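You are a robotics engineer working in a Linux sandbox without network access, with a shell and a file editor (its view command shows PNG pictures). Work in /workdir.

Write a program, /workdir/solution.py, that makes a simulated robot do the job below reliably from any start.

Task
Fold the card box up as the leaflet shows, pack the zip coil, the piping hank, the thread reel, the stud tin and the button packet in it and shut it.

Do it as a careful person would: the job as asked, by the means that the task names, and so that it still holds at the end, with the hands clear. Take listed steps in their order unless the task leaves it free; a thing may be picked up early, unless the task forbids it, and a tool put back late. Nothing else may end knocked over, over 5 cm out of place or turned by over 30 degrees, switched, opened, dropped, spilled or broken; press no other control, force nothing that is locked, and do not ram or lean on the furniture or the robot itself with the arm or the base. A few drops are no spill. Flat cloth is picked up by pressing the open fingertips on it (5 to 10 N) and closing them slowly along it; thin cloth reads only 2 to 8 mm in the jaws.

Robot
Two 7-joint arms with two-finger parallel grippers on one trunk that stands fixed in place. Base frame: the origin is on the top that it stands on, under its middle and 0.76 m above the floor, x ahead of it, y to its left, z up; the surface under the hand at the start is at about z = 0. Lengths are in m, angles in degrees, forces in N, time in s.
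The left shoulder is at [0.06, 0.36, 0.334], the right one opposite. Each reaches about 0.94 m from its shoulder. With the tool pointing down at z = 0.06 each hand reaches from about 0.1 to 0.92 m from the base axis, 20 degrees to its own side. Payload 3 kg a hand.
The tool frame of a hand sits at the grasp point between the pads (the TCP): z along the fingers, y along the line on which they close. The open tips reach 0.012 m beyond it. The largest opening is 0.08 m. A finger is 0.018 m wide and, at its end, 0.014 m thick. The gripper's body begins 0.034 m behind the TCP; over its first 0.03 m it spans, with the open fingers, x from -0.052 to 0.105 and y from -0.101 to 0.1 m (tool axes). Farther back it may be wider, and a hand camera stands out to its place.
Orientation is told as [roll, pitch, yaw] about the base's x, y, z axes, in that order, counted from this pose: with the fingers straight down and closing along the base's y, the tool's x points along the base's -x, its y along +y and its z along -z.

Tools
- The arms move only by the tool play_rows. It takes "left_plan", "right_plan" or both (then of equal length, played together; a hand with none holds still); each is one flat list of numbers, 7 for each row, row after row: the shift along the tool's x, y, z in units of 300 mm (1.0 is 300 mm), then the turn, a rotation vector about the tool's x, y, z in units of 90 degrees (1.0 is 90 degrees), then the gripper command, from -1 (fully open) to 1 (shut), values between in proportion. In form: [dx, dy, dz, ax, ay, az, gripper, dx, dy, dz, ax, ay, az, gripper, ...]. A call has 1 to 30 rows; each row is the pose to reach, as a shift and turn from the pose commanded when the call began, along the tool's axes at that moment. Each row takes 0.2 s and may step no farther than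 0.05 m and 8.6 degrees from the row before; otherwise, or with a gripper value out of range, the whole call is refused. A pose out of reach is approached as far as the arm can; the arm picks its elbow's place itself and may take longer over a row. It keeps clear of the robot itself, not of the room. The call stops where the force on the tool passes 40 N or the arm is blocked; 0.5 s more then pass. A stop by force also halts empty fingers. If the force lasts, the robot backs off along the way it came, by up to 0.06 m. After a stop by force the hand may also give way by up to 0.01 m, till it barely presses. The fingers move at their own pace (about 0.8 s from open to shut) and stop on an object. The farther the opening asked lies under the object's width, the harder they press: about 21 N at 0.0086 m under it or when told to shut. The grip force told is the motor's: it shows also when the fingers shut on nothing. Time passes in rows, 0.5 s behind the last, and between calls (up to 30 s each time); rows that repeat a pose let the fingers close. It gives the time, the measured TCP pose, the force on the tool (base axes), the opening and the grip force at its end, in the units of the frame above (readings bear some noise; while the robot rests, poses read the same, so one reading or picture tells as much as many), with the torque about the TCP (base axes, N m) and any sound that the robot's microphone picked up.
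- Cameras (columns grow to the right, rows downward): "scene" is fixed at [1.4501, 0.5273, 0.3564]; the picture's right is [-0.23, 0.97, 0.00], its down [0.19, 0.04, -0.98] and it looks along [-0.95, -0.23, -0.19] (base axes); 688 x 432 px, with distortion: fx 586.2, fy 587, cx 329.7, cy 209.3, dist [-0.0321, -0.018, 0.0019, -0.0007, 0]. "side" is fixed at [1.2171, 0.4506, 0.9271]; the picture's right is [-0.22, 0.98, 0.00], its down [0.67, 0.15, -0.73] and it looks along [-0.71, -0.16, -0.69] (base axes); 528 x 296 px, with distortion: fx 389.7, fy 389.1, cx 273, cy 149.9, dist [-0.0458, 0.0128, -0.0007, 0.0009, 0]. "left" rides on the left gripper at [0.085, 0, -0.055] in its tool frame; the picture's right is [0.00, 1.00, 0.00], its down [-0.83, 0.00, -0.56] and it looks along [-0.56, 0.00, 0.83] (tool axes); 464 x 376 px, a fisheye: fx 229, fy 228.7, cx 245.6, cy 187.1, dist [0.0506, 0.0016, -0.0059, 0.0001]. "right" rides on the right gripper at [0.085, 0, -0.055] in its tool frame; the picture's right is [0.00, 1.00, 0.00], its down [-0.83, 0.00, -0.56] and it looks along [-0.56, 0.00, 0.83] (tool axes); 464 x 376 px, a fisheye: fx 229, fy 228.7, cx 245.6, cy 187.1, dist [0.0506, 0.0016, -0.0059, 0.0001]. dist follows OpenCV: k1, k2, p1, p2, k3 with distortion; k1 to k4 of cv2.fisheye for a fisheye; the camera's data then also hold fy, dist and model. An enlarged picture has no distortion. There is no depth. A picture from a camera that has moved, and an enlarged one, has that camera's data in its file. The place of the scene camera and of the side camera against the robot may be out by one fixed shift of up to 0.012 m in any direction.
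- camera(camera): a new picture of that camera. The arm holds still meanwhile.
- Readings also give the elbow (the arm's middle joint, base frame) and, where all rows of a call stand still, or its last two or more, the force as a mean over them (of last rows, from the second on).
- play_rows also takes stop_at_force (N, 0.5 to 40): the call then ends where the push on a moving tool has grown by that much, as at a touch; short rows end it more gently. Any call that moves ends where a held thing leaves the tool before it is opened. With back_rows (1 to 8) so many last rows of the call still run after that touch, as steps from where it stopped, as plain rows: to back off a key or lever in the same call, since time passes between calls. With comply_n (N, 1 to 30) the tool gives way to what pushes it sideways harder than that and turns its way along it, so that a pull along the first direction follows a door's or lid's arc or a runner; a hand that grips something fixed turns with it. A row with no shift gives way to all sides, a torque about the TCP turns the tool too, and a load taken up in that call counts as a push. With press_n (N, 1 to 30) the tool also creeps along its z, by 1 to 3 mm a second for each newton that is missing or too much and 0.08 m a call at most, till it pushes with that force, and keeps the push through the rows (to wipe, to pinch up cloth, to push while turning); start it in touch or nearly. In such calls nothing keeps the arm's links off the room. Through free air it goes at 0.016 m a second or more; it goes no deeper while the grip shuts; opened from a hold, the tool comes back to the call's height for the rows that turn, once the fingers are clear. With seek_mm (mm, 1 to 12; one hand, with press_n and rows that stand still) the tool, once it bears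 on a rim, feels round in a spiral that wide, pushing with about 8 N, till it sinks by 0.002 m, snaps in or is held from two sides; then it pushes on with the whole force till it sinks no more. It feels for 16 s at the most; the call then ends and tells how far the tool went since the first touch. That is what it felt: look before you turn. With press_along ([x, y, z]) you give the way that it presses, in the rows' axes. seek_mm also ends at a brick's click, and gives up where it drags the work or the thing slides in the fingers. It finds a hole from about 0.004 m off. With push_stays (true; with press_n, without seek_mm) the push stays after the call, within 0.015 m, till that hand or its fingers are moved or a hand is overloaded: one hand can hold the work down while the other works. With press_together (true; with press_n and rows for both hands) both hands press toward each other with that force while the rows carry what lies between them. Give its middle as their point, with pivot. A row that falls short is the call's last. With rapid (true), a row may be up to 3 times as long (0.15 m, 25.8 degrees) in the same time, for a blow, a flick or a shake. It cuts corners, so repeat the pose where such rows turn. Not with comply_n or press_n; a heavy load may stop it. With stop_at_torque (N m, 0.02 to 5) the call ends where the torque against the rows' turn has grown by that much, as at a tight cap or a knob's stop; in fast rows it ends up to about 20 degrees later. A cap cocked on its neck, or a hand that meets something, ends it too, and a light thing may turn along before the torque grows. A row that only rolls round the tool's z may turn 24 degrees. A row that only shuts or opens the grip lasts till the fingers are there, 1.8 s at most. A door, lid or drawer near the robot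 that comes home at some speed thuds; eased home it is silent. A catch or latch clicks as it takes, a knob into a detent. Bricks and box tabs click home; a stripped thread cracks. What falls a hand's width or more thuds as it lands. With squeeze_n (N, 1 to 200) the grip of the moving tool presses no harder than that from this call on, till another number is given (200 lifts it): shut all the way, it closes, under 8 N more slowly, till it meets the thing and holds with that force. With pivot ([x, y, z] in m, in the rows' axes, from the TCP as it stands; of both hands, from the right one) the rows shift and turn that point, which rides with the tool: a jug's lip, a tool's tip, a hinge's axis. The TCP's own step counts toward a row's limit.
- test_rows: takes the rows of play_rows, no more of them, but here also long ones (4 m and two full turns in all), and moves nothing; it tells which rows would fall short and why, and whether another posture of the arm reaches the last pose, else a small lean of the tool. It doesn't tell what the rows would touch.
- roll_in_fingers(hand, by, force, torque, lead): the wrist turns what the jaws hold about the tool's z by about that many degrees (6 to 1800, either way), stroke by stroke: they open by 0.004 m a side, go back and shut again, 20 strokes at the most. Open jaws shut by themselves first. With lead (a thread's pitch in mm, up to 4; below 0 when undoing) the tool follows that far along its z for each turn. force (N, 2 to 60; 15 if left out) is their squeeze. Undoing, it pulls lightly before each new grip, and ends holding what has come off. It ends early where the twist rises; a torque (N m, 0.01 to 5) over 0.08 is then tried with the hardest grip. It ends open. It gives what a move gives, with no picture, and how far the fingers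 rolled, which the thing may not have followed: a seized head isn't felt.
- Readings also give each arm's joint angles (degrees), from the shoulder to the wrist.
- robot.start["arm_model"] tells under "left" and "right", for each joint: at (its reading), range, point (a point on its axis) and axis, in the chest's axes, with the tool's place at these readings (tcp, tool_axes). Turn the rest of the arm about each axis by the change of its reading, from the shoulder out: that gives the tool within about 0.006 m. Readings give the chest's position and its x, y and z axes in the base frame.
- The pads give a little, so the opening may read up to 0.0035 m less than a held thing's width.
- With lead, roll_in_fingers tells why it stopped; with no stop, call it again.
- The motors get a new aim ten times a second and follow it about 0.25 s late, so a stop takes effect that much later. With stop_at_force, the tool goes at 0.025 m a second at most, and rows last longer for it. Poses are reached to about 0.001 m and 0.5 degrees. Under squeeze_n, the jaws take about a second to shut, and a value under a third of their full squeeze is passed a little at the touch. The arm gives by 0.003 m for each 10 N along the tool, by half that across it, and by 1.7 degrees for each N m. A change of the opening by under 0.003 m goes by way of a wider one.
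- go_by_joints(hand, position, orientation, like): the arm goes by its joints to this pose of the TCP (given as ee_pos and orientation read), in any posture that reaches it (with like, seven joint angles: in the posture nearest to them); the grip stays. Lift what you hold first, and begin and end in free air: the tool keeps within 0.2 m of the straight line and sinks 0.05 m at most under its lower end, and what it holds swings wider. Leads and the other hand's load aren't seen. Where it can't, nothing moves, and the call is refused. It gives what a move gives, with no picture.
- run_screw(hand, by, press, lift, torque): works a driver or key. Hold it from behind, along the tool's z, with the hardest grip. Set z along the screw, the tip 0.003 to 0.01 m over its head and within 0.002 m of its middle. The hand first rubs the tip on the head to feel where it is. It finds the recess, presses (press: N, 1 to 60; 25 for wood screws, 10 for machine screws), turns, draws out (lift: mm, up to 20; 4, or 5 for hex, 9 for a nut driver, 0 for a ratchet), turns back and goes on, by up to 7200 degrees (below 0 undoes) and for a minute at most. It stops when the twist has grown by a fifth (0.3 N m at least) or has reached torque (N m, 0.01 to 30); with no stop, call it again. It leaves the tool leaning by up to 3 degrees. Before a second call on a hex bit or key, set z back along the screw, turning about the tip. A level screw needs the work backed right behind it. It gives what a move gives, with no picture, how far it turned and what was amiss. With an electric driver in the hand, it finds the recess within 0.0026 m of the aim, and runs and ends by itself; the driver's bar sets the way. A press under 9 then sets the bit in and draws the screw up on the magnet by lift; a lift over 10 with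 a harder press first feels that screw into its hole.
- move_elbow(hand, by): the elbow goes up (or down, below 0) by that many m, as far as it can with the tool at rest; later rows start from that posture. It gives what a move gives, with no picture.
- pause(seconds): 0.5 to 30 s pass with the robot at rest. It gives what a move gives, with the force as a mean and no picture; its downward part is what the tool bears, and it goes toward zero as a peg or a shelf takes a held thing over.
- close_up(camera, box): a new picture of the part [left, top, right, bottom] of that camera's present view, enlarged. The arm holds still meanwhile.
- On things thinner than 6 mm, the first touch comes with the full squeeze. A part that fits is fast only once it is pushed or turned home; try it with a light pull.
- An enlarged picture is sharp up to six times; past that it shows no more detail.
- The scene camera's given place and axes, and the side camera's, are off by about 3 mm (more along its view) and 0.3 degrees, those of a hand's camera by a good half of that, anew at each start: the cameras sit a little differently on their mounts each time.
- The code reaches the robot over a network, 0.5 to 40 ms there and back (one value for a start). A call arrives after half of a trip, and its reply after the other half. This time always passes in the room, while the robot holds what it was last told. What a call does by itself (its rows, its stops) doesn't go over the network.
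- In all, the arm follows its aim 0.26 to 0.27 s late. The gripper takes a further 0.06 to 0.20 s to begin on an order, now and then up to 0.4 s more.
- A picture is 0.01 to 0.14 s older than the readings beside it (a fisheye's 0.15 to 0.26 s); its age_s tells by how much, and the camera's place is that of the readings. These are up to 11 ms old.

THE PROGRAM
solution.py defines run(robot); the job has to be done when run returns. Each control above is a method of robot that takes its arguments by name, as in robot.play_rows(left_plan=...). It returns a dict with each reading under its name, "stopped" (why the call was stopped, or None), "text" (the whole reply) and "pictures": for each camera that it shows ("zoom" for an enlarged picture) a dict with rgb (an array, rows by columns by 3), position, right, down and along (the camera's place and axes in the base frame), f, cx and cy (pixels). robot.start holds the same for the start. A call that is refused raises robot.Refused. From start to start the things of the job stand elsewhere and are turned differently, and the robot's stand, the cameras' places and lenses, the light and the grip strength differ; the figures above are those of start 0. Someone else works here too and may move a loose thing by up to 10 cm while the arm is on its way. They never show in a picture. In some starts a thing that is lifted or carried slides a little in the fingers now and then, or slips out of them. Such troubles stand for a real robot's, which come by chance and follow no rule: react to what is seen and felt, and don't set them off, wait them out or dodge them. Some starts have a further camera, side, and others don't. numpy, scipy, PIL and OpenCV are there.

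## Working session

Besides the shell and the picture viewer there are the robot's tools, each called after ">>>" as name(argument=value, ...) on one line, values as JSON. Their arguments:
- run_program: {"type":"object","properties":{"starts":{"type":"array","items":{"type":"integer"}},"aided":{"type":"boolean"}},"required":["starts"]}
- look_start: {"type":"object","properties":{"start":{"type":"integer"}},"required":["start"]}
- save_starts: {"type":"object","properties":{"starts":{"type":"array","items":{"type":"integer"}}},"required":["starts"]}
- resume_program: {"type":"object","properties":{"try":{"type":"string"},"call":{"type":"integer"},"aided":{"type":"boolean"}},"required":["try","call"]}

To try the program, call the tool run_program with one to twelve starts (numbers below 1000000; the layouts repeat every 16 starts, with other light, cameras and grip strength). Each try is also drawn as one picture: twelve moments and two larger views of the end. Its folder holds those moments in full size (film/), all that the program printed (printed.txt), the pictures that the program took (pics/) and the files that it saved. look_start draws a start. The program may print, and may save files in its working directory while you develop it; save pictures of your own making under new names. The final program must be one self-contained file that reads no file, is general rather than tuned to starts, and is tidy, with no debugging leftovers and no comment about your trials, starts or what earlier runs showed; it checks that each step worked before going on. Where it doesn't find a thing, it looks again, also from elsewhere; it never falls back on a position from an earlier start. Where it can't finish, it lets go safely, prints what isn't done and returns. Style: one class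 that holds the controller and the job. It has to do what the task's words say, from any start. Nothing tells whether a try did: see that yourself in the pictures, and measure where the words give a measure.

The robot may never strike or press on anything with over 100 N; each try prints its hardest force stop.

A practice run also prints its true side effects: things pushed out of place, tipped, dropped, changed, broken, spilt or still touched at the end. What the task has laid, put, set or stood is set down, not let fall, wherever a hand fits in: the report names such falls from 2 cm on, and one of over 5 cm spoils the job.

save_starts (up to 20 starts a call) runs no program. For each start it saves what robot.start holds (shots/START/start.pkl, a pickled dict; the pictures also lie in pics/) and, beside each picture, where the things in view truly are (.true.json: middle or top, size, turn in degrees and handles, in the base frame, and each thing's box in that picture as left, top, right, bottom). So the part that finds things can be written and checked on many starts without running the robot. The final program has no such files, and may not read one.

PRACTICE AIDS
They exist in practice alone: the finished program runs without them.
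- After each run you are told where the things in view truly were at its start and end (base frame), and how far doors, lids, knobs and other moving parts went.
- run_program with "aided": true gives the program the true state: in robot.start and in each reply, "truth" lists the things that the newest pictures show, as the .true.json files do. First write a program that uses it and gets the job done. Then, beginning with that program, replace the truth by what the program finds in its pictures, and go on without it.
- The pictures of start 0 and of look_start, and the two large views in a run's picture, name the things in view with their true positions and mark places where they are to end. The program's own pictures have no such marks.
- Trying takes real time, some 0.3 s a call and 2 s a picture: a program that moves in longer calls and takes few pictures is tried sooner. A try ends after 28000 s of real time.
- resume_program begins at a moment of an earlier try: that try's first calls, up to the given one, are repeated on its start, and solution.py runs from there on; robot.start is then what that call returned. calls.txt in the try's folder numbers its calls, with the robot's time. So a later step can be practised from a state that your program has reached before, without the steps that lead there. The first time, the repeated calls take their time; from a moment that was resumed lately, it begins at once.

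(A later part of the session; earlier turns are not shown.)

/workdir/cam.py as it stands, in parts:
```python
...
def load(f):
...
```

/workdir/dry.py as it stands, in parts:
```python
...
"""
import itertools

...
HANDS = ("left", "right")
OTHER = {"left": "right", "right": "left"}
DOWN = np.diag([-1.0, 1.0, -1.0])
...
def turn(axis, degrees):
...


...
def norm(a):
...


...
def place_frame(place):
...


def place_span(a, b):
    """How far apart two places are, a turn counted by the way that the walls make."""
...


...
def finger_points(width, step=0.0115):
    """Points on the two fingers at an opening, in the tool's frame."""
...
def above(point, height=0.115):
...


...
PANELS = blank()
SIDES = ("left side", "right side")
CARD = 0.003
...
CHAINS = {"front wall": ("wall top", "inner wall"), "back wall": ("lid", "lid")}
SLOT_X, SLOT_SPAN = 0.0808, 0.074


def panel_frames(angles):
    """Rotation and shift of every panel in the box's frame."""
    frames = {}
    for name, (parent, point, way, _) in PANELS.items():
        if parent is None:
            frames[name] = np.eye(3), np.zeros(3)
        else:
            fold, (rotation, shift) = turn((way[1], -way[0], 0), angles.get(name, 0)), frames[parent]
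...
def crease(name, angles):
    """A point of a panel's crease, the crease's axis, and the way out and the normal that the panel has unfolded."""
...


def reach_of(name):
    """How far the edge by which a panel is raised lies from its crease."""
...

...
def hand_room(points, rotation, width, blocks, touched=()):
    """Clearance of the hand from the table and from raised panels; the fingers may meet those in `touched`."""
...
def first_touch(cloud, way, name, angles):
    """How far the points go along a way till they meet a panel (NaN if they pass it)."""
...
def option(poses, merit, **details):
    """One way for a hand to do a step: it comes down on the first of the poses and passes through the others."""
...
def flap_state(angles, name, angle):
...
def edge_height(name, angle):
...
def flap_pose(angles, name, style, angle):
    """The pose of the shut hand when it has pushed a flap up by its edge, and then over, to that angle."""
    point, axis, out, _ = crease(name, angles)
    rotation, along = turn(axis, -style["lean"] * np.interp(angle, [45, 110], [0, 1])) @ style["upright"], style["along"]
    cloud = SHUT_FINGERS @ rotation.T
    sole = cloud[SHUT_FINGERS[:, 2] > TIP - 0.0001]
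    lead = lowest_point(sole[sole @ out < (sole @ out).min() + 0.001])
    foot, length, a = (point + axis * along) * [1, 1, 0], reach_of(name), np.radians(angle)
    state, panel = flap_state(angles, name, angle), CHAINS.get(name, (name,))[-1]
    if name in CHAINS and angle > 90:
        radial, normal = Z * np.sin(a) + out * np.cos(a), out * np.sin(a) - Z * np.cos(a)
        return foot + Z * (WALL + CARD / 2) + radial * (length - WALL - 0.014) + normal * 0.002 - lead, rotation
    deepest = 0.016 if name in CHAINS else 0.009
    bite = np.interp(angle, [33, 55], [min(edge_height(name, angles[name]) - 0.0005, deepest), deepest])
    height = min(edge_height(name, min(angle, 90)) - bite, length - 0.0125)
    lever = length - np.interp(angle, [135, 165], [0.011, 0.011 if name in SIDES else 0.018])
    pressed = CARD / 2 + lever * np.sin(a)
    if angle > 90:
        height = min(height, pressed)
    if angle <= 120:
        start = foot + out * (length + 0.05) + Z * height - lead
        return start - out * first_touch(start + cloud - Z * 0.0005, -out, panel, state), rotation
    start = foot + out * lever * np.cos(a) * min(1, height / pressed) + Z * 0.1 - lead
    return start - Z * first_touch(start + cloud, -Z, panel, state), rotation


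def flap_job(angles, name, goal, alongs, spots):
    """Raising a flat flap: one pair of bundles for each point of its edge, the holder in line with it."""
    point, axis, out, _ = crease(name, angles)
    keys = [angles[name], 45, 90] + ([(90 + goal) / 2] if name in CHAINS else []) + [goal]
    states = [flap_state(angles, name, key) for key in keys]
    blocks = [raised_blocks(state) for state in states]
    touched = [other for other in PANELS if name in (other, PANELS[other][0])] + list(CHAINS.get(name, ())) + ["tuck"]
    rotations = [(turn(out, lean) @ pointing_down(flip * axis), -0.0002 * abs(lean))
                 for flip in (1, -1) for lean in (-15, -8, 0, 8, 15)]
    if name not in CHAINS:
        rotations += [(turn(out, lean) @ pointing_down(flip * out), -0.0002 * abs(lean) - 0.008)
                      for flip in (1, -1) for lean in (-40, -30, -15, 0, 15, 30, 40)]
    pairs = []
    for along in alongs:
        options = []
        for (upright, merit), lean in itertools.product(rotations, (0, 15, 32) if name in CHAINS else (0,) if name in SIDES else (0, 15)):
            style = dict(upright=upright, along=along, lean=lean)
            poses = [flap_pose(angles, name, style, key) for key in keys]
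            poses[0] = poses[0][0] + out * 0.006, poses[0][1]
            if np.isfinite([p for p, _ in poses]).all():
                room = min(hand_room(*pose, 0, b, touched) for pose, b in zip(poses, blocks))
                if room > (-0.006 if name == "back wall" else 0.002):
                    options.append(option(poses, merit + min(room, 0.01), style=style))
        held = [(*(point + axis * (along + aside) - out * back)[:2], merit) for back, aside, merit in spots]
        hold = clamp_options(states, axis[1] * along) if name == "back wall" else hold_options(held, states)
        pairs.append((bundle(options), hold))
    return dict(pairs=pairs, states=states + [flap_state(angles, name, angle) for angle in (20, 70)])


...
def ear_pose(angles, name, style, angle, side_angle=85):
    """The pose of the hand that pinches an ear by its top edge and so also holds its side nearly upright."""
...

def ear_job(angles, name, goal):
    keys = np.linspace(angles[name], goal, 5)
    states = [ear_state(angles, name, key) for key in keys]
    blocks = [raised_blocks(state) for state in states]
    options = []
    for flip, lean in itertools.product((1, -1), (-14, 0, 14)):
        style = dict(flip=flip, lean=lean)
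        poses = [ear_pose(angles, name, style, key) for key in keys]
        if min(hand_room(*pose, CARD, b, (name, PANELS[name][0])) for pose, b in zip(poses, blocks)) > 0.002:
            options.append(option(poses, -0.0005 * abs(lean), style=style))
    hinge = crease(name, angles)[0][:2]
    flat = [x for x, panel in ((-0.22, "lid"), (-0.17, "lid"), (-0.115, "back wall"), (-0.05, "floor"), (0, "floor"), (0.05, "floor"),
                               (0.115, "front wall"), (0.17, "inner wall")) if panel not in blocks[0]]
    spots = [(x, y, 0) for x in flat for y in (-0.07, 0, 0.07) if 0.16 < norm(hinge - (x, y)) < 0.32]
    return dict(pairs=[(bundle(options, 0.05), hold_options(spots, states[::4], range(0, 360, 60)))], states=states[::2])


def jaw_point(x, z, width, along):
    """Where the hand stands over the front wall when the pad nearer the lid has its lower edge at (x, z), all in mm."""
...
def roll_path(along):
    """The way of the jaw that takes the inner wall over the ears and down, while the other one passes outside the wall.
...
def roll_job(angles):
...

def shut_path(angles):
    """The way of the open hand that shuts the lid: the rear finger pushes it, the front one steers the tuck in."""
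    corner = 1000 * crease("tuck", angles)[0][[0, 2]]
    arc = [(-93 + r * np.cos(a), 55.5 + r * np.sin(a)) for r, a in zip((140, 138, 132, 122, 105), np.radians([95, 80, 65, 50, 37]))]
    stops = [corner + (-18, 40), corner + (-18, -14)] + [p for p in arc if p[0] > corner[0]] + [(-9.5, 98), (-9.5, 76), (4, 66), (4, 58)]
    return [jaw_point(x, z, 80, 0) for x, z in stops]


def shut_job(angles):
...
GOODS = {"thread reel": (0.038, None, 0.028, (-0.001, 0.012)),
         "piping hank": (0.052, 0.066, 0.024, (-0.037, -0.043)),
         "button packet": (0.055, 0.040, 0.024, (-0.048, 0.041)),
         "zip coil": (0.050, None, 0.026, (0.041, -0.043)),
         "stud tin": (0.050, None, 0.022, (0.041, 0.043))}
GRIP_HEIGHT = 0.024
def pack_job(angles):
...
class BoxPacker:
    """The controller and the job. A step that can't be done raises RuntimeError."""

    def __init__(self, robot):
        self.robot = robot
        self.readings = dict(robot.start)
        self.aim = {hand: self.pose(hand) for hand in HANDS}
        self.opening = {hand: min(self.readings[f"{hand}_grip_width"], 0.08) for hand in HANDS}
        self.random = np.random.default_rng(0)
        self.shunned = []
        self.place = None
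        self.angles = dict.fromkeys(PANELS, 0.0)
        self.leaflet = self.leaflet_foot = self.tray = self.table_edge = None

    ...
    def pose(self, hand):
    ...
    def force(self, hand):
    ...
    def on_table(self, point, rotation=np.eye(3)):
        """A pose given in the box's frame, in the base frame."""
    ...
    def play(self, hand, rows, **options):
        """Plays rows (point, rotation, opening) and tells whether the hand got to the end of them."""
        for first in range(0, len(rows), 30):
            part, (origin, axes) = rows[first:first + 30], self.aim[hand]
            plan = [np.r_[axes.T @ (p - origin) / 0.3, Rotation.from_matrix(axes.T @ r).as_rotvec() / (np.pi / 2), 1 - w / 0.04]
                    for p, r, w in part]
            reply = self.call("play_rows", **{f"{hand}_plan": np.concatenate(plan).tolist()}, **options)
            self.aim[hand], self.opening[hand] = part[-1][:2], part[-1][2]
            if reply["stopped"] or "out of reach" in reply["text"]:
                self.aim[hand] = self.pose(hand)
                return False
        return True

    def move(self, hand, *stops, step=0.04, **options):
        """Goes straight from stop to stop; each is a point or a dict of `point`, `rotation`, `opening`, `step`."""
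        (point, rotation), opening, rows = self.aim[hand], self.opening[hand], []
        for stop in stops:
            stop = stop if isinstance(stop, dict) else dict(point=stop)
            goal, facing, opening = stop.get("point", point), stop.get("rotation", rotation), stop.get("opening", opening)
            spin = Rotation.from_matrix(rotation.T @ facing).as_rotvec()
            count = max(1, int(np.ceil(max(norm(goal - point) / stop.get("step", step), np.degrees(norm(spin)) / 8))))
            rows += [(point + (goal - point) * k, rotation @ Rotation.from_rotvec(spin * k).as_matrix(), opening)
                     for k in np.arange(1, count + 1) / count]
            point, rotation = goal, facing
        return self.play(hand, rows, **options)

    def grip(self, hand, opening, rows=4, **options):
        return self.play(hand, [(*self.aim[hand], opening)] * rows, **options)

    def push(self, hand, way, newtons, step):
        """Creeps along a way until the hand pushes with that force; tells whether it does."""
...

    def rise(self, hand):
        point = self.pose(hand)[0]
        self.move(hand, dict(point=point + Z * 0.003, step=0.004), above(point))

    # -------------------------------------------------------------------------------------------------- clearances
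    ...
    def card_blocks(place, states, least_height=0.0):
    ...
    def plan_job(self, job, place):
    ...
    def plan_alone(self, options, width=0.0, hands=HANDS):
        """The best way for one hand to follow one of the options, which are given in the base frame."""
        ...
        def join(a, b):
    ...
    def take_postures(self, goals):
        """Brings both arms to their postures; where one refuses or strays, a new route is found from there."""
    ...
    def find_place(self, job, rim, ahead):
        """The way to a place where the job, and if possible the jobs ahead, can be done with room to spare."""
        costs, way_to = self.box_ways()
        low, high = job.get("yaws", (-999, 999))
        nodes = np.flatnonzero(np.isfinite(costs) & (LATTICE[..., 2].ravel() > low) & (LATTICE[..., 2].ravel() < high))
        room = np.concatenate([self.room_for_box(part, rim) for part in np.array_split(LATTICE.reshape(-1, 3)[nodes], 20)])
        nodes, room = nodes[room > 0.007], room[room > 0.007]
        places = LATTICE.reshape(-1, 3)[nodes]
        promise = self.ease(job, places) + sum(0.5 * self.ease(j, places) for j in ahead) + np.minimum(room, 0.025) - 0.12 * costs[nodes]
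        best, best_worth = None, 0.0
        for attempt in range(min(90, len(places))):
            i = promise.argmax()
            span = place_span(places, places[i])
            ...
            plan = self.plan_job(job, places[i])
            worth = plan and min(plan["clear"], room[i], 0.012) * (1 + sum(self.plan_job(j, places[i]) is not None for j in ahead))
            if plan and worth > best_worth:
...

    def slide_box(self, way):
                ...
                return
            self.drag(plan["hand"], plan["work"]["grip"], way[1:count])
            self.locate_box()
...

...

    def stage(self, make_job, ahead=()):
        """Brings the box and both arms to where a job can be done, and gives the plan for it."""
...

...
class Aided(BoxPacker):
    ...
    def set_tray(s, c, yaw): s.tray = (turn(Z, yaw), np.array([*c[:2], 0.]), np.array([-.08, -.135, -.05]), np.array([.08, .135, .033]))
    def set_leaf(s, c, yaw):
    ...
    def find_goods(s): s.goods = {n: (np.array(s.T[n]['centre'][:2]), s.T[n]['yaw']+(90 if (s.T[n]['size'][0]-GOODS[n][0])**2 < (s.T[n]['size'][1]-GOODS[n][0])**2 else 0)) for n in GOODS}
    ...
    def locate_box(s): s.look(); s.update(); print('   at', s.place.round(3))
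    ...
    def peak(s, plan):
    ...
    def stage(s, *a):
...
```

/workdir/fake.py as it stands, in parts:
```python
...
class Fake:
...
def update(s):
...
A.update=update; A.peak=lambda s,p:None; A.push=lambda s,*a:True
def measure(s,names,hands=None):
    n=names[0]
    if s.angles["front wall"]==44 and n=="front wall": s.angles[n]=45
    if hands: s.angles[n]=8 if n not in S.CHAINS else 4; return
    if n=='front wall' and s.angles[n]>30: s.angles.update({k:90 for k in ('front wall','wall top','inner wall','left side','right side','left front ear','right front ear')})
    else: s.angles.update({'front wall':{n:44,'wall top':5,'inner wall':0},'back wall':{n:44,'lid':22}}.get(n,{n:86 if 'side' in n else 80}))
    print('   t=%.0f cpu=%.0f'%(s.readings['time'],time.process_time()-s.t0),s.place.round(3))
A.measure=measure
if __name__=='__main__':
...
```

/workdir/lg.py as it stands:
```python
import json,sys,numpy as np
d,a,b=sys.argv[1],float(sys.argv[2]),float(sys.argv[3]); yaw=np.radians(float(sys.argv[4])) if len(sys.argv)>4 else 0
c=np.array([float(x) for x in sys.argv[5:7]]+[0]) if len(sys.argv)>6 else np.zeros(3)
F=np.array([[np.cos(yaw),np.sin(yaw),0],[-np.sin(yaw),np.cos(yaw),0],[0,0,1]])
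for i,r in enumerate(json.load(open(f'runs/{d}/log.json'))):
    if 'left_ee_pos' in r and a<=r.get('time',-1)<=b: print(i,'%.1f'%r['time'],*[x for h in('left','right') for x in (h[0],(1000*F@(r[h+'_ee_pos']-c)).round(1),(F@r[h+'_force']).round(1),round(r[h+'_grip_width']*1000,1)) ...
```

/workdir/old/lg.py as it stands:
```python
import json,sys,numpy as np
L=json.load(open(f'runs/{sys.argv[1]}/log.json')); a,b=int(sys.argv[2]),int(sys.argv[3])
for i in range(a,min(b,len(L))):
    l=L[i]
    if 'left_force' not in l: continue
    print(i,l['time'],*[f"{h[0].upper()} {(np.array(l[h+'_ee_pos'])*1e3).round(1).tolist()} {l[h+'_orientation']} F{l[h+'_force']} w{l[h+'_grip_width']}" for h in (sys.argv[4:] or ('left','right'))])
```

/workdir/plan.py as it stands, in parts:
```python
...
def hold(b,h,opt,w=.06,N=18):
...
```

```bash
cd /workdir; cut -c1-150 runs/055_start4/printed.txt | head -24; python3 lg.py 055_start4 680 720 60 .329 .4; python3 lg.py 055_start4 720 760;  tail -qn 2 w/f/*.txt | cut -c1-120
```

```text
   at [ 0.269  0.355 84.   ]
FW:90 WT:89 IW:90 LS:91 LW:1 LFE:90 LBE:76 RBE:74
tuck
  slide [ 0.269  0.355 84.   ] -> [ 0.36  0.43 84.  ] room 0.013 cpu=7
   at [ 0.36  0.43 84.  ]
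  right works, clear 0.012 [ 8. -0.  0.] hold [-0.159 -0.035  0.015] [  0.   0. 180.]
   crack 6.6
   t=464 cpu=10 FW:90 WT:89 IW:90 tuck:12 LS:91 LW:1 LFE:90 LBE:76 RS:91 RFE:90 RBE:74 [ 0.362  0.431 84.   ]
   peak F [1.6 0.9 5. ] H [ 2.2  6.3 29.9] w 0.0001 FW:90 WT:89 IW:90 tuck:165 LS:91 LFE:90 LBE:76 RS:91 RBE:74
   peak F [0.1 0.2 0.3] H [ 1.3  6.  30.1] w 0.0001 FW:90 WT:89 IW:90 tuck:90 LS:91 LFE:90 LBE:76 RS:91 RBE:74
   t=490 cpu=10 FW:90 WT:89 IW:90 tuck:90 LS:91 LFE:90 LBE:76 RS:91 RFE:90 RBE:74 [ 0.362  0.431 84.   ]
left wing
  slide [ 0.362  0.431 84.   ] -> [ 0.27   0.325 96.   ] room 0.011 cpu=25
   at [ 0.27   0.324 96.   ]
  left works, clear 0.018 [ 8.  0. 90.] hold [-0.241  0.061  0.018] [-0. 20. 45.]
   crack 8.9
   t=545 cpu=29 FW:90 WT:89 IW:90 tuck:90 LS:90 LW:12 LFE:90 LBE:76 RS:91 RFE:90 RBE:74 [ 0.27   0.325 96.   ]
   peak F [0.5 2.6 7.2] H [-5.   5.8 25.4] w 0.0 FW:90 WT:89 IW:90 tuck:90 LS:90 LW:166 LFE:90 LBE:76 RS:91 RBE:74
   peak F [ 0.5 -0.3  0.6] H [-3.4  5.5 24.3] w 0.0 FW:90 WT:89 IW:90 tuck:90 LS:90 LW:90 LFE:90 LBE:76 RS:91 RBE:74
   t=568 cpu=29 FW:90 WT:89 IW:90 tuck:90 LS:90 LW:90 LFE:90 LBE:76 RS:91 RFE:90 RBE:74 [ 0.27   0.326 96.   ]
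right wing
  slide [ 0.27   0.326 96.   ] -> [  0.255   0.415 114.   ] room 0.020 cpu=34
   at [  0.254   0.414 114.   ]
  right works, clear 0.009 [-15.   0. -90.] hold [-0.264 -0.064  0.018] [14.  0. 90.]
121 681.0 l [  45.  -101.3  115.3] [-1.2 -0.2  0.6] 39.9 r [-3.190e+02  3.000e-01  1.148e+02] [0.  0.7 0.1] 0.1
122 682.7 l [  44.8 -102.9   47. ] [ 0.   0.4 -0.6] 29.9 r [-3.189e+02 -1.000e-01  1.147e+02] [-0.9  0.3  1. ] 0.1
123 684.6 l [  44.8 -102.9   46.8] [ 0.1 -0.2  0. ] 2.7 r [-318.9    0.   114.6] [0.3 0.2 0.4] 0.1
124 686.0 l [  45.7 -102.2   46.9] [-2.7 -1.8 11.3] 2.7 r [-318.9    0.   114.7] [ 0.4 -0.   0.5] 0.1
125 686.9 l [  45.8 -102.3   46.8] [-2.5  1.4 15. ] 2.7 r [-318.9    0.   114.7] [-0.1 -0.6  0.7] 0.1
126 688.8 l [  45.8 -102.4   46.8] [-2.9  1.4 15.9] 2.7 r [-3.17e+02 -1.00e-01  1.30e+01] [ 0.4 -0.6 -0.1] 0.1
127 690.6 l [  46.  -102.3   46.9] [-0.6 -0.1  2. ] 2.7 r [-3.13e+02  1.00e-01  1.25e+01] [-0.6  0.2  0.3] 0.2
128 692.2 l [  46.3 -102.5   46.9] [ 1.8 -0.1  1.4] 2.7 r [-3.108e+02  3.000e-01  1.260e+01] [-1.3 -0.3  0.8] 0.0
129 693.7 l [  46.9 -102.6   47.3] [ 3.5 -0.7  0. ] 2.5 r [-309.5    1.2   12.5] [-3.5  1.5  0.2] 0.0
130 694.8 l [  47.3 -102.7   47.4] [ 4.8 -0.8 -0.2] 2.5 r [-308.7    1.5   12.4] [-5.   0.1  3.3] 0.0
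131 695.9 l [  47.4 -102.7   47.5] [ 4.3 -0.7  0.8] 2.5 r [-308.6    1.4   12.4] [-5.4  1.8  2.5] 0.0
132 697.1 l [  47.9 -102.8   47.7] [ 6.1 -1.1  0.8] 2.5 r [-308.     1.1   12.6] [-7.7  0.7  2.2] 0.0
133 700.0 l [  47.8 -102.8   47.6] [ 5.4 -1.6  0.2] 2.5 r [-276.     2.   115.6] [-5.4  2.   1.5] 0.0
134 701.3 l [  45.7 -102.3   46.8] [-0.6  0.   0.5] 2.6 r [-306.2    1.   114.1] [ 0.1 -1.1  0.4] 0.0
136 703.3 l [  45.8 -102.4   46.8] [-0.3  0.7  0.7] 2.6 r [-316.2   -0.6   12.7] [-0.7  0.3  0.3] 0.0
137 705.2 l [  45.9 -102.3   46.8] [ 0.  -0.2  0.5] 2.6 r [-311.    -1.1   13.8] [ 0.4  0.  -0.9] 0.0
138 706.5 l [  46.1 -102.5   46.9] [ 1.4 -0.5 -0.2] 2.6 r [-310.1   -0.6   12.6] [-1.7  0.2  0.2] 0.0
139 707.7 l [  46.7 -102.3   47. ] [ 2.5 -1.2 -0.3] 2.6 r [-309.2   -0.4   12.6] [-3.8  1.3  0.4] 0.0
140 714.2 l [  45.7 -102.2   46.8] [-0.1 -1.2  1.3] 2.6 r [-214.4   -1.   174.7] [ 0.  -1.   0.2] 0.0
141 715.1 l [  45.8 -102.2   46.8] [-0.5  0.1  2.2] 2.6 r [-208.    -0.9  178.6] [ 0.1 -0.6  0.2] 0.0
144 715.9 l [  45.8 -102.2   46.8] [ 0.1  0.3 -0.1] 2.6 r [-208.4   -0.6  178.6] [0.3 0.7 0. ] 0.0
147 717.2 l [  45.7 -102.3   46.8] [ 0.2 -0.3  0.7] 2.6 r [-279.9   -1.1  204.7] [-0.7  0.  -0.3] 0.0
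148 718.8 l [  47.6 -101.   120.9] [-0.5  0.1 -0.8] 2.6 r [-279.4   -1.   204.6] [ 0.5  0.7 -0.7] 0.0
150 724.7 l [440.4 390.7 120.5] [ 0.3  0.1 -0.2] 2.6 r [ 417.7 -153.5  530.9] [-0.2 -0.6  0.2] 0.0
151 728.2 l [402.4 600.5 394.3] [ 0.   0.  -1.1] 2.6 r [ 417.7 -153.4  530.8] [0.4 0.  0.4] 0.0
152 731.2 l [402.2 600.3 394.2] [ 0.3 -0.6 -0.9] 2.6 r [398.4 317.7 114.4] [-0.2 -0.8  0. ] 0.0
153 732.3 l [402.4 600.2 394.2] [ 0.4  0.6 -1.5] 2.6 r [399.  316.9 114.6] [ 1.   0.1 -0.5] 40.1
154 733.6 l [402.3 600.2 394.2] [-0.4 -0.2  0.2] 2.6 r [399.6 317.4  44.7] [ 0.   0.8 -0.4] 40.1
155 736.8 l [402.4 600.2 394.2] [ 0.3 -0.2 -0.7] 2.6 r [399.5 317.2  44.3] [-0.1 -0.3 -0.1] 0.0
156 738.3 l [402.3 600.2 394.2] [-0.3  0.5  0. ] 2.6 r [399.5 317.2  44.3] [ 0.2 -0.1 -1.1] 39.9
157 739.5 l [402.4 600.2 394.2] [ 0.   0.  -0.7] 2.6 r [399.2 316.9 115.2] [-0.2  0.4  0.3] 39.9
159 747.5 l [339.6 533.7 115.1] [ 0.  -0.6 -0.2] 2.6 r [399.1 317.1 114.8] [-0.3  0.2 -0.1] 39.9
160 750.4 l [339.9 533.7 114.7] [-0.9 -0.2  0.5] 2.6 r [ 417.4 -153.6  530.9] [ 0.5  0.2 -0.3] 39.9
161 751.5 l [339.9 533.8 114.7] [0.1 0.2 0.3] 40.0 r [ 417.6 -153.2  530.9] [ 0.1  0.1 -0.1] 39.9
162 752.9 l [339.1 533.3  43.6] [ 0.3 -0.1  0.7] 40.0 r [ 417.6 -153.3  530.9] [ 0.2  0.  -0.1] 39.9
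163 756.0 l [339.2 533.5  43.3] [-0.1 -0.6 -0.4] 0.0 r [ 417.6 -153.3  530.9] [-0.1 -0.7 -0.3] 39.9
164 757.5 l [339.2 533.5  43.3] [ 0.  -0.5 -0.4] 39.9 r [ 417.6 -153.3  530.9] [ 0.4 -1.4 -0.3] 39.9
165 759.4 l [338.1 532.9 114.8] [ 0.4 -0.1 -0.2] 39.9 r [ 417.7 -153.4  530.9] [ 0.1 -0.4  1. ] 39.9
shut
  right works, clear 0.018 [  0.   0. -90.]
shut
  right works, clear 0.018 [ 0.  0. 90.]
shut
  left works, clear 0.018 [ 0.  0. 90.]
    raise RuntimeError("no place was found at which both hands reach the box")
RuntimeError: no place was found at which both hands reach the box
shut
  left works, clear 0.018 [  0.   0. -90.]
shut
  right works, clear 0.018 [ 0.  0. 90.]
    raise RuntimeError("no place was found at which both hands reach the box")
RuntimeError: no place was found at which both hands reach the box
shut
  left works, clear 0.009 [ 0.  0. 90.]
shut
  right works, clear 0.018 [ 0.  0. 90.]
```

View /workdir/runs/055_start4/film.png

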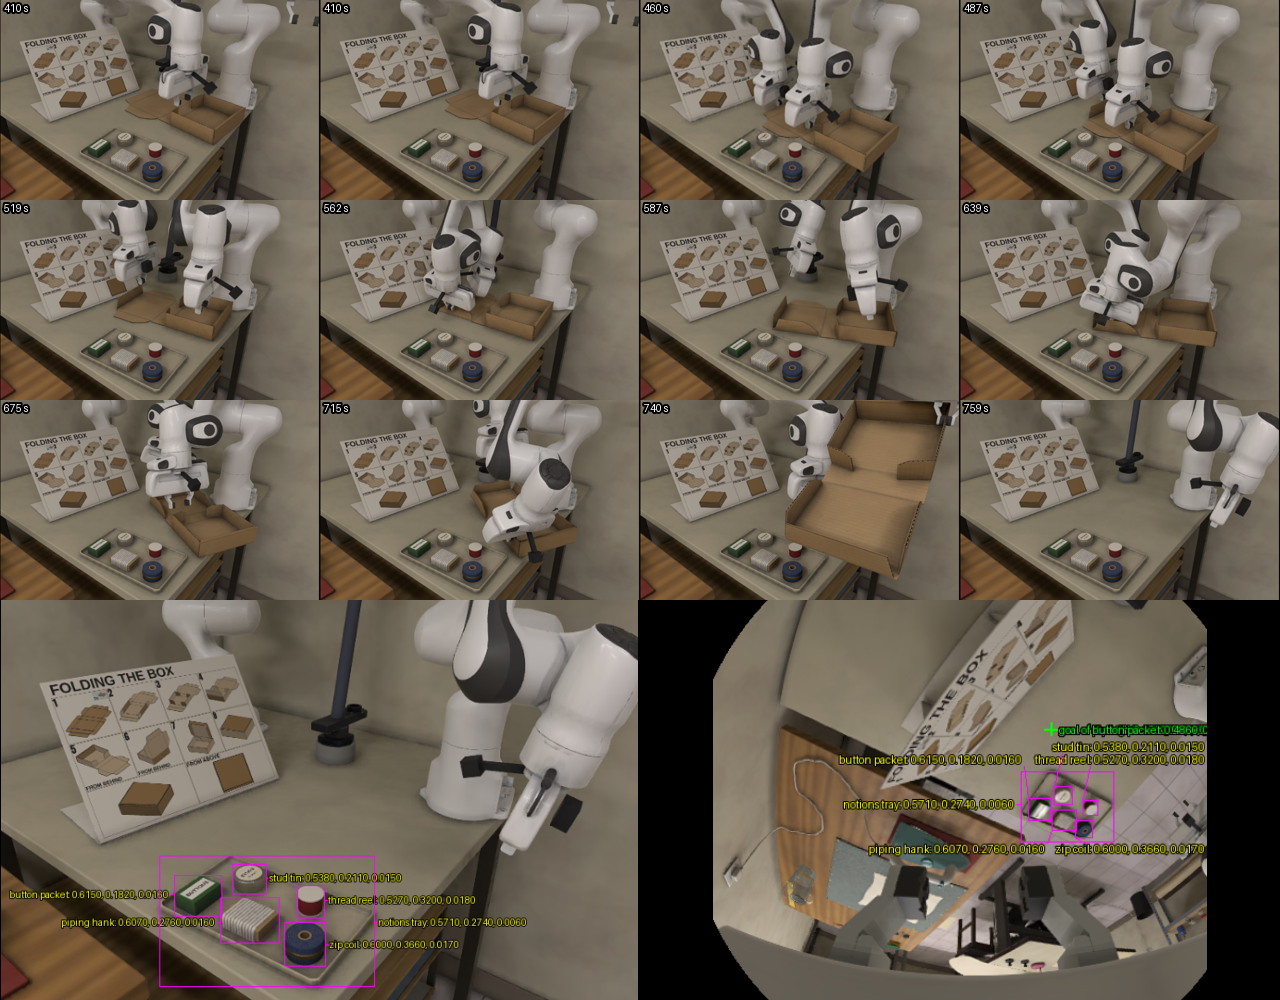

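```bash
cd /workdir; export OMP_NUM_THREADS=1 OPENBLAS_NUM_THREADS=1; python3 - <<'EOF'
p='src/2_card.py'; s=open(p).read()
s=s.replace('''    keys = [angles[name], 45, 90] + ([(90 + goal) / 2] if name in CHAINS else []) + [goal]
''','''    keys = (20, 40, 57, 74, 90, (90 + goal) / 2) if name == "back wall" else (45, 90, (90 + goal) / 2)[:2 + (name in CHAINS)]
    keys = [angles[name]] + [key for key in keys if key > angles[name] + 5] + [goal]
''')
s=s.replace('''    bite = np.interp(angle, [33, 55], [min(edge_height(name, angles[name]) - 0.0005, deepest), deepest])
''','''    skim = 0.0014 if name == "back wall" else 0.0005
    bite = np.interp(angle, [33, 55], [min(edge_height(name, angles[name]) - skim, deepest), deepest])
''')
s=s.replace('''first_touch(start + cloud - Z * 0.0005, -out, panel, state)''','''first_touch(start + cloud - Z * 0.0005, -out, panel, state)''')
open(p,'w').write(s)
p='src/4_motion.py'; s=open(p).read()
s=s.replace('''        """Plays rows (point, rotation, opening) and tells whether the hand got to the end of them."""''','''        """Plays rows of (point, rotation, opening)."""''')
s=s.replace('''                self.aim[hand] = self.pose(hand)
                return False
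        return True

    def move''','''                self.aim.update({h: self.pose(h) for h in HANDS if h == hand or "force" in (reply["stopped"] or "")})
                raise InterruptedError(reply["stopped"] or "out of reach")

    def move''')
s=s.replace('''        return self.play(hand, rows, **options)''','''        self.play(hand, rows, **options)''')
s=s.replace('''        return self.play(hand, [(*self.aim''','''        self.play(hand, [(*self.aim''')
s=s.replace('''    def rise(self, hand):
        point = self.pose(hand)[0]
        self.move(hand, dict(point=point + Z * 0.003, step=0.004), above(point))
''','''    def take(self, hand, rows=5, squeeze=200):
        """Shuts the jaws and gives the width of what they hold."""
        self.gripping.add(hand)
        self.grip(hand, 0, rows, squeeze_n=squeeze)
        return self.readings[f"{hand}_grip_width"]

    def let_go(self):
        """Opens what grips and lifts the hands that are at work, the one that came last first."""
        for _ in range(6):
            try:
                while self.busy:
                    hand = self.busy[-1]
                    if hand in self.gripping:
                        width = self.readings[f"{hand}_grip_width"]
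                        self.grip(hand, min(max(width + 0.009, 0.03), 0.08), 3, squeeze_n=200)
                        self.gripping.remove(hand)
                    point = self.pose(hand)[0]
                    self.move(hand, dict(point=point + Z * 0.003, step=0.004), above(point))
                    self.busy.pop()
                return
            except InterruptedError:
                continue
        self.busy.clear()
''')
s=s.replace("self.shunned = []","self.busy, self.gripping, self.shunned = [], set(), []")
s=s.replace('''"""The controller and the job. A step that can't be done raises RuntimeError."""''','''"""The controller and the job. A stopped move raises InterruptedError, a step that can't be done RuntimeError."""''')
a=s.index('            self.drag(plan'); b=s.index('    def stage(')
s=s[:a]+'''            with contextlib.suppress(InterruptedError):
                self.drag(plan["hand"], plan["work"]["grip"], way[1:count])
            self.let_go()
            self.locate_box()
            if count == len(way) or place_span(self.place, way[count - 1]) > 0.03:
                return
            way = np.vstack([self.place, way[count:]])

    def drag(self, hand, grip, places):
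        point, rotation = self.on_table(*grip["pose"])
        self.busy.append(hand)
        self.move(hand, dict(point=above(point), rotation=rotation, opening=grip["width"]), squeeze_n=200)
        if grip["panel"] == "floor":
            self.move(hand, point + Z * 0.012, dict(point=point + Z * 0.001, step=0.004), dict(point=point - Z * 0.002, step=0.001))
            self.push(hand, -Z, 6, 0.001)
            self.gripping.add(hand)
            self.grip(hand, SLOT_SPAN - 0.008, 6, squeeze_n=12)
            held = abs(self.readings[f"{hand}_grip_width"] - SLOT_SPAN) < 0.003
        else:
            self.move(hand, point, step=0.02)
            held = self.take(hand, squeeze=15) > 0.001
        if held:
            sunk = self.aim[hand][0] - point
            try:
                self.move(hand, *[dict(point=o + f @ grip["pose"][0] + sunk, rotation=f @ grip["pose"][1])
                                  for f, o in map(place_frame, places)], step=0.014)
            finally:
                point, rotation = self.pose(hand)
                frame = rotation @ grip["pose"][1].T
                yaw = np.degrees(np.arctan2(frame[1, 0], frame[0, 0]))
                self.place = np.r_[(point - frame @ grip["pose"][0])[:2], (yaw - places[-1, 2] + 180) % 360 - 180 + places[-1, 2]]

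'''+s[b:]
open(p,'w').write(s)
p='src/1_arm.py'; s=open(p).read()
s=s.replace("import itertools","import contextlib\nimport itertools")
open(p,'w').write(s)
EOF
cat > src/6_job.py <<'EOF'
    # ----------------------------------------------------------------------------------------------------- folding

    def stop_at(self, point, rotation):
        return dict(zip(("point", "rotation"), self.on_table(point, rotation)))

    def hold_down(self, plan, newtons):
        """Sets the hand that holds the card, and so begins a fold."""
        hand, (spot, facing) = OTHER[plan["hand"]], plan["hold"]["poses"][1]
        point, rotation = self.on_table(spot, facing)
        self.busy += [hand, plan["hand"]]
        if plan["hold"].get("pinch"):
            self.move(hand, dict(point=above(point), rotation=rotation, opening=0.03), point + Z * 0.003, step=0.02, squeeze_n=200)
            self.take(hand)
        else:
            inside = self.on_table(spot * [1, 0.76, 1])[0]
            self.move(hand, dict(point=above(point), rotation=rotation, opening=0), inside + Z * 0.04, inside + Z * 0.01,
                      dict(point=point + Z * 0.005, step=0.01), dict(point=point + Z * 0.002, step=0.004),
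                      dict(point=point - Z * newtons / 8000, step=0.0012), squeeze_n=200)
        if not self.push(hand, -Z, newtons, 0.0008):
            raise InterruptedError("nothing under the hand that holds")

    def poke(self, hand, point, rotation, out, newtons):
        """Sets the fingers against a flap's edge with a force; gives how far the aim then lies from `point`."""
        start = point + out * 0.005
        self.move(hand, dict(point=np.r_[start[:2], self.aim[hand][0][2]], rotation=rotation, opening=0), start + Z * 0.008,
                  dict(point=point + out * 0.004, step=0.003), squeeze_n=200)
        self.move(hand, self.aim[hand][0] + Z * (point - self.pose(hand)[0])[2] - out * 0.005, step=0.0008)
        self.push(hand, -out, newtons, 0.0005)
        return self.aim[hand][0] - point

    def flap_stops(self, plan, name, angles):
        return [self.stop_at(*flap_pose(self.angles, name, plan["work"]["style"], angle)) for angle in angles]

    def crack_flap(self, plan, name):
        """Lifts a flat flap by friction on its edge, far enough for it to keep a gap that a finger can get under."""
        hand, out = plan["hand"], place_frame(self.place)[0] @ crease(name, self.angles)[2]
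        newtons, top, bow = {"front wall": (14, 28, 0.007), "back wall": (8, 28, 0.006)}.get(name, (12.5, 31, 0.002))
        stops = self.flap_stops(plan, name, np.linspace(self.angles[name], top, 13))
        offset = self.poke(hand, stops[0]["point"], stops[0]["rotation"], out, newtons)
        self.move(hand, *[stop["point"] + offset - out * bow * k * k for stop, k in zip(stops, np.linspace(0, 1, 13))][1:])
        print('   crack', (self.force(hand) @ out).round(1))
        self.move(hand, self.aim[hand][0] + out * 0.032, step=0.008)
        self.measure([name], [hand])

    def straighten(self, name):
        """Takes a wall and the panels beyond it for one straight flap with the same outer edge."""
        if name in CHAINS:
            shares = {"wall top": 0.52, "inner wall": 0.46} if name == "front wall" else {"lid": 0.76}
            self.angles.update(flap_state(self.angles, name, self.angles[name] + sum(k * self.angles[n] for n, k in shares.items())))

    def fold_flap(self, name, ahead):
        """Breaks a flat flap's crease with a small lift, then gets behind its edge and folds it over."""
        goal = OVERFOLD[name]
        plan = self.stage(lambda: flap_job(self.angles, name), ahead)
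        hand, out = plan["hand"], place_frame(self.place)[0] @ crease(name, self.angles)[2]
        self.hold_down(plan, 16 if name == "back wall" else 27)
        for _ in range(4):
            self.straighten(name)
            if edge_height(name, self.angles[name]) > 0.002:
                break
            self.crack_flap(plan, name)
        else:
            return
        start = self.angles[name]
        angles = np.r_[np.arange(start, 64, 3.5), np.arange(max(64, start), goal, 6), goal]
        stops = self.flap_stops(plan, name, angles)
        offset = self.poke(hand, stops[0]["point"], stops[0]["rotation"], out, (4.5 if name in CHAINS else 6) * (start < 25))
        for stop, a in zip(stops, angles):
            stop["point"] += offset * np.interp(a, [64, 90], [1, 0]) - out * np.interp(a - start, [0, 20, 35, 60], [0, 0.0015, 0.0015, 0])
        self.move(hand, *[stop for stop, a in zip(stops[1:], angles[1:]) if a < 134], step=0.012)
        self.angles.update(SPRUNG[name])
        if goal > 134:
            self.move(hand, *[stop for stop, a in zip(stops, angles) if a >= 134], step=0.0013)
        self.peak(plan)
        height = self.pose(hand)[0][2]
        back = [stop for stop, a in zip(stops, angles) if a > 55 and (a < 134 or stop["point"][2] > height)][::-2]
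        self.move(hand, *back, back[-1]["point"] + out * (0.3 * reach_of(name) if name in CHAINS else 0.008), step=0.01)

    def fold_ear(self, name, ahead):
        """Pinches an ear, turns it well past its place and back."""
        plan = self.stage(lambda: ear_job(self.angles, name), ahead)
        hand, style, goal = plan["hand"], plan["work"]["style"], OVERFOLD[name]
        self.hold_down(plan, 12)
        angles = np.r_[np.linspace((self.angles[name], 85), (goal, 85), 22), np.linspace((goal, 85), (84, 87), 10), [(82, 92)]]
        stops = [self.stop_at(*ear_pose(self.angles, name, style, *pair)) for pair in angles]
        self.move(hand, dict(stops[0], point=above(stops[0]["point"]), opening=0.06), stops[0], step=0.025, squeeze_n=200)
        if self.take(hand) > 0.001:
            self.move(hand, *stops[1:23])
            self.angles.update(SPRUNG[name])
            self.move(hand, *stops[23:])

    def roll_front(self, ahead):
        """Rolls the inner wall over the ears, squeezes the double wall and presses its tabs into their slots."""
        plan = self.stage(lambda: roll_job(self.angles), ahead)
        hand, along, rotation = plan["hand"], plan["work"]["along"], self.on_table(*plan["work"]["poses"][0])[1]
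        self.hold_down(plan, 22)
        path = [self.on_table(point)[0] for point in roll_path(along)]
        self.move(hand, dict(point=above(path[0]), rotation=rotation, opening=0.05), path[0], step=0.025, squeeze_n=200)
        self.move(hand, *path[1:6], step=0.012)
        self.move(hand, *path[6:], step=0.0045)
        self.gripping.add(hand)
        for width, z in ((36, 13), (28, 14), (20, 15), (14, 16), (0, 16), (0, 17), (0, 18), (0, 19), (0, 20)):
            stop = dict(point=self.on_table(jaw_point(83.5, z, 0, along))[0], opening=width / 1000)
            self.move(hand, *[stop] * (3 if width else 8))
            if self.readings[f"{hand}_grip_width"] < 0.0095:
                break
        print('   w', self.readings[f"{hand}_grip_width"], z)
        self.angles.update(SPRUNG["inner wall"])
        for squeeze in (12, 7):
            self.take(hand, 4, squeeze)
            self.push(hand, -Z, 30, 0.001)

    # ---------------------------------------------------------------------------------------- packing and shutting

    def pack(self, name):
        width, length, _, spot = GOODS[name]
        centre, yaw = self.goods[name]
        source, (target, _) = np.r_[centre, 0.004 + GRIP_HEIGHT], self.on_table(np.r_[spot, CARD + GRIP_HEIGHT])
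        options, blocks = [], dict(enumerate(self.card_blocks(self.place, [self.angles])))
        for start, flip in itertools.product((yaw, yaw + 180) if length else range(0, 360, 20), (0, 180)):
            spin = (self.place[2] + flip - start + 180) % 360 - 180
            fingers = source + finger_points(0.08) @ (turn(Z, start) @ DOWN).T
            room = min([norm(fingers[:, :2] - c).min() - np.hypot(GOODS[n][0], GOODS[n][1] or 0) / 2
                        for n, (c, _) in self.goods.items() if n != name] + [0.01])
            carry = [(above(source + (target - source) * k), turn(Z, start + spin * k) @ DOWN) for k in np.linspace(0, 1, 5)]
            if room > -0.004 and all(hand_room(*pose, 0.08, blocks) > 0.005 for pose in carry):
                options.append(option([(source, carry[0][1])] + carry + [(target, carry[-1][1])], room - 0.00005 * abs(spin)))
        tray, self.tray = self.tray, (*self.tray[:3], self.tray[3] * [1, 1, 0])
        plan, self.tray = self.plan_alone(options, 0.08), tray
        if plan is None or not self.take_postures(plan["postures"]):
            return
        hand = plan["hand"]
        stops = [self.stop_at(*pose) for pose in plan["work"]["poses"]]
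        self.busy.append(hand)
        self.move(hand, dict(stops[0], opening=0.08), dict(stops[1], step=0.02), squeeze_n=200)
        print('   grip', self.take(hand, squeeze=14), self.force(hand))
        self.move(hand, *stops[2:-1], step=0.025)
        print('   carried', self.readings[f"{hand}_grip_width"], self.force(hand))
        self.move(hand, target + Z * 0.01, dict(stops[-1], step=0.004), step=0.02)
        print('   set', self.readings[f"{hand}_grip_width"], self.force(hand))
        del self.goods[name]

    def shut_lid(self):
        plan = self.stage(lambda: shut_job(self.angles))
        hand, rotation = plan["hand"], self.on_table(*plan["work"]["poses"][0])[1]
        path = [self.on_table(point)[0] for point in shut_path(self.angles)]
        self.busy.append(hand)
        self.move(hand, dict(point=path[0], rotation=rotation, opening=0.08), path[1], step=0.02, squeeze_n=200)
        for point in path[2:-4]:
            self.move(hand, point, step=0.01)
            self.peak(plan)
        for point in [path[-4], (path[-4] + path[-3]) / 2] + path[-3:]:
            self.move(hand, point, step=0.004)
            self.peak(plan)
        self.push(hand, -Z, 10, 0.001)
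        self.peak(plan)

    # ----------------------------------------------------------------------------------------------------- the job

    def insist(self, task, work, panels, done, tries=4):
        """Works at a step, lets go and looks, until the step is seen to be done."""
        for _ in range(tries):
            if done():
                return
            print(task)
            with contextlib.suppress(InterruptedError):
                work()
            self.let_go()
            self.measure(panels)
        if not done():
            raise RuntimeError(f"it didn't manage to {task}")

    def fold(self, name, following=None):
        """Folds a panel; the place for it is chosen with an eye to the fold that follows."""
        ahead = [lambda: fold_job({**self.angles, **SPRUNG[name]}, following)] if following else []
        work = self.roll_front if name == "inner wall" else functools.partial(self.fold_ear if "ear" in name else self.fold_flap, name)
        self.insist(f"fold the {name}", lambda: work(ahead), list(SPRUNG[name]), lambda: self.angles[name] > LEAST[name])

EOF
python3 - <<'EOF'
p='src/2_card.py'; s=open(p).read()
s=s.replace('''SLOT_X, SLOT_SPAN = 0.0808, 0.074
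''','''SLOT_X, SLOT_SPAN = 0.0808, 0.074
# The folds in their order: how far the hand takes each, how the card then comes to rest, and the least that will do.
EARS = ("left front ear", "right front ear", "left back ear", "right back ear")
FOLDS = ([(name, 176, {name: 88}, 72) for name in SIDES] + [(name, 150, {name: 76}, 60) for name in EARS]
         + [("front wall", 115, {"front wall": 44, "wall top": 13, "inner wall": 0}, 30),
            ("inner wall", 180, dict.fromkeys(("front wall", "wall top", "inner wall", *SIDES, *EARS[:2]), 90), 80),
            ("tuck", 182, {"tuck": 90}, 70), ("left wing", 182, {"left wing": 90}, 85), ("right wing", 182, {"right wing": 90}, 85),
            ("back wall", 125, {"back wall": 44, "lid": 14}, 30)])
OVERFOLD, SPRUNG, LEAST = ({fold[0]: fold[i] for fold in FOLDS} for i in (1, 2, 3))
''')
s=s.replace('''def flap_job(angles, name, goal, alongs, spots):
    """Raising a flat flap: one pair of bundles for each point of its edge, the holder in line with it."""
    point, axis, out, _ = crease(name, angles)
''','''def flap_job(angles, name):
    """Raising a flat flap: one pair of bundles for each point of its edge, the holder in line with it."""
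    (point, axis, out, _), goal = crease(name, angles), OVERFOLD[name]
    alongs, backs, asides = {"side": ((-0.055, 0, 0.055), (0.1, 0.135, 0.168), (0,)),
                             "wall": ((-0.055, 0, 0.055), (0.125, 0.145, 0.16), (-0.02, 0, 0.02)),
                             "tuck": ((-0.05, 0, 0.05), (0.125, 0.145), (-0.035, 0, 0.035)),
                             "wing": ((0,), (0.1, 0.13, 0.16), (-0.015, 0, 0.015))}[name.split()[-1]]
''')
s=s.replace('''        held = [(*(point + axis * (along + aside) - out * back)[:2], merit) for back, aside, merit in spots]
''','''        held = [(*(point + axis * (along + aside) - out * back)[:2], -0.2 * abs(aside) - 0.05 * back) for back in backs for aside in asides]
''')
s=s.replace('''    return dict(pairs=pairs, states=states + [flap_state(angles, name, angle) for angle in (20, 70)])
''','''    return dict(pairs=pairs, states=states + [flap_state(angles, name, angle) for angle in (20, 70) if angle > angles[name]],
                yaws=(50, 999) if PANELS[name][0] == "lid" else (-999, 999))
''')
s=s.replace('''def ear_job(angles, name, goal):
    keys = np.linspace(angles[name], goal, 5)''','''def ear_job(angles, name):
    keys = np.linspace(angles[name], OVERFOLD[name], 5)''')
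s=s.replace('''def shut_path(angles):''','''def fold_job(angles, name):
    return roll_job(angles) if name == "inner wall" else (ear_job if name in EARS else flap_job)(angles, name)


def shut_path(angles):''')
open(p,'w').write(s)
p='src/1_arm.py'; s=open(p).read()
s=s.replace("import itertools","import functools\nimport itertools")
open(p,'w').write(s)
p='src/4_motion.py'; s=open(p).read()
s=s.replace('''sum(self.plan_job(j, places[i]) is not None for j in ahead))''','''sum(
                j.get("yaws", (-999,))[0] < places[i, 2] and self.plan_job(j, places[i]) is not None for j in ahead))''')
open(p,'w').write(s)
EOF
cat > e_main.py <<'EOF'
def job(b):
    b.find_goods(); names = list(OVERFOLD)
    for n, m in zip(names, names[1:] + [None]): b.fold(n, m)
    b.stage(lambda: pack_job(b.angles), [lambda: shut_job(b.angles)])
    for n in GOODS: b.insist(f'pack the {n}', lambda: b.pack(n), [], lambda: n not in b.goods)
    b.insist('shut', b.shut_lid, ['lid', 'back wall'], lambda: b.angles['lid'] > 84, 1)
EOF
cat > e.py <<'EOF'
def job(b):
    b.set_leaf((.391,-.145),172); b.set_tray((.571,.274),-175); b.table_edge=.44
    b.angles.update({'left side':91,'right side':91,'left front ear':90,'right front ear':90,'left back ear':76,'right back ear':74, 'front wall':90,'wall top':88,'inner wall':92,'tuck':90,'left wing':90,'right wing':93})
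    b.goods = {'zip coil':((.6,.366),0),'piping hank':((.607,.276),-85),'thread reel':((.527,.32),0),'stud tin':((.538,.211),0),'button packet':((.615,.182),-85)}
    b.goods = {n: (np.array(c), y) for n, (c, y) in b.goods.items()}
    b.fold('back wall')
    b.stage(lambda: pack_job(b.angles), [lambda: shut_job(b.angles)])
    for n in GOODS: b.insist(f'pack the {n}', lambda: b.pack(n), [], lambda: n not in b.goods)
    b.insist('shut', b.shut_lid, ['lid', 'back wall'], lambda: b.angles['lid'] > 84, 1)
EOF
python3 - <<'EOF'
p='fake.py'; s=open(p).read()
a=s.index('def measure('); b=s.index('A.measure=measure')
s=s[:a]+'''def measure(s,names,hands=None):
    if hands: s.angles[names[0]]=8; return
    if 'side' in ' '.join(names) and len(names)==1:
        for e in S.EARS:
            if e.split()[0]==names[0].split()[0]: s.angles[e]=-35
    if 'lid' in names[:1]: s.angles['lid']=90
    print('   t=%.0f cpu=%.0f'%(s.readings['time'],time.process_time()-s.t0),s.place.round(3))
'''+s[b:]
open(p,'w').write(s)
EOF
pkill -f fake.py; for i in 0 1 2 3 4 5 6 7 8 9 10 11 12; do echo $i $(grep -c slide w/f/$i.txt) $(grep -B1 Traceback w/f/$i.txt | head -1) $(grep "t=" w/f/$i.txt | tail -1) $(grep -c False w/f/$i.txt); done; jobs; pkill -f "for i in 0 1 2"; grep -n "646\.\|645\.\|647\." runs/055_start4/calls.txt; cat src/[1-8]*.py aid.py e.py > dry.py; cat > t.py <<'EOF'
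import json,time
from dry import *
from fake import Fake
f=Fake(4); l=[r for r in json.load(open('runs/055_start4/log.json')) if r.get('time',0)<647][-1]; f.start.update(l); f.st.update(l)
b=Aided(f); b.update(); b.place=np.array([.254,.414,114.]); job(b)
EOF
time python3 t.py | grep -v "grip\|carried\|set"
```

```text
0 9 t=571 cpu=66 [ 0.36 0.385 84. ] 3
1 10 t=535 cpu=75 [ 0.375 0.46 66. ] 3
2 8 t=520 cpu=67 [ 0.345 0.415 60. ] 0
3 10 slide [ 0.36 0.295 -102. ] -> [ 0.33 0.31 -120. ] room 0.021 cpu=35 t=137 cpu=13 [ 0.36 0.295 -102. ] 0
4 10 t=567 cpu=73 [ 0.33 0.4 60. ] 0
5 9 t=517 cpu=80 [ 0.345 0.4 60. ] 1
6 0 left side 0
7 5 t=434 cpu=44 [ 0.375 0.385 78. ] 0
8 9 t=545 cpu=71 [ 0.315 0.34 102. ] 3
9 8 t=518 cpu=65 [ 0.345 0.415 60. ] 3
10 9 t=546 cpu=63 [ 0.345 0.4 60. ] 3
11 0 0
12 0 0
316:316 645.9 s play_rows
317:317 645.9 s camera
fold the back wall
  slide [  0.254   0.414 114.   ] -> [ 0.33  0.4  60.  ] room 0.021 cpu=14
   at [ 0.33  0.4  60.  ]
  right works, clear 0.013 [0. 0. 0.] hold [ 0.045 -0.102  0.043] [  0. -30. 180.]
   crack -0.7
   t=52 cpu=17 [ 0.33  0.4  60.  ]
  slide [ 0.33  0.4  60.  ] -> [0.39  0.115 6.   ] room 0.011 cpu=21
   at [0.39  0.115 6.   ]
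  left works, clear 0.007 [0. 0. 0.]
pack the thread reel
   t=94 cpu=21 [0.39  0.115 6.   ]
pack the piping hank
   t=110 cpu=22 [0.39  0.115 6.   ]
pack the button packet
   t=123 cpu=22 [0.39  0.115 6.   ]
pack the zip coil
   t=143 cpu=22 [0.39  0.115 6.   ]
pack the stud tin
   t=155 cpu=22 [0.39  0.115 6.   ]
shut
  left works, clear 0.008 [  0.   0. -90.]
   t=178 cpu=22 [0.39  0.115 6.   ]
real	0m23.151s
user	0m21.098s
sys	0m1.831s
```

```bash
cd /workdir; ps -eo pid,pgid,cmd | grep -i "fake" | grep -v grep; for g in $(ps -eo pgid,cmd | grep "fake.py" | grep -v grep | awk '{print $1}' | sort -u); do pkill -P $(ps -o ppid= -g $g | head -1) 2>/dev/null; done; ps -eo pid,ppid,pgid,cmd | grep -i "bash\|fake" | grep -v grep | cut -c1-150
```

```text
 5911  5911 timeout 900 python3 fake.py 15
  538   537   538 bash /dev/fd/3
 5691     1  5682 bash /dev/fd/3
 5911  5691  5911 timeout 900 python3 fake.py 15
 5917   538   538 bash /dev/fd/3
 5918  5917  5918 bash /dev/fd/3
```

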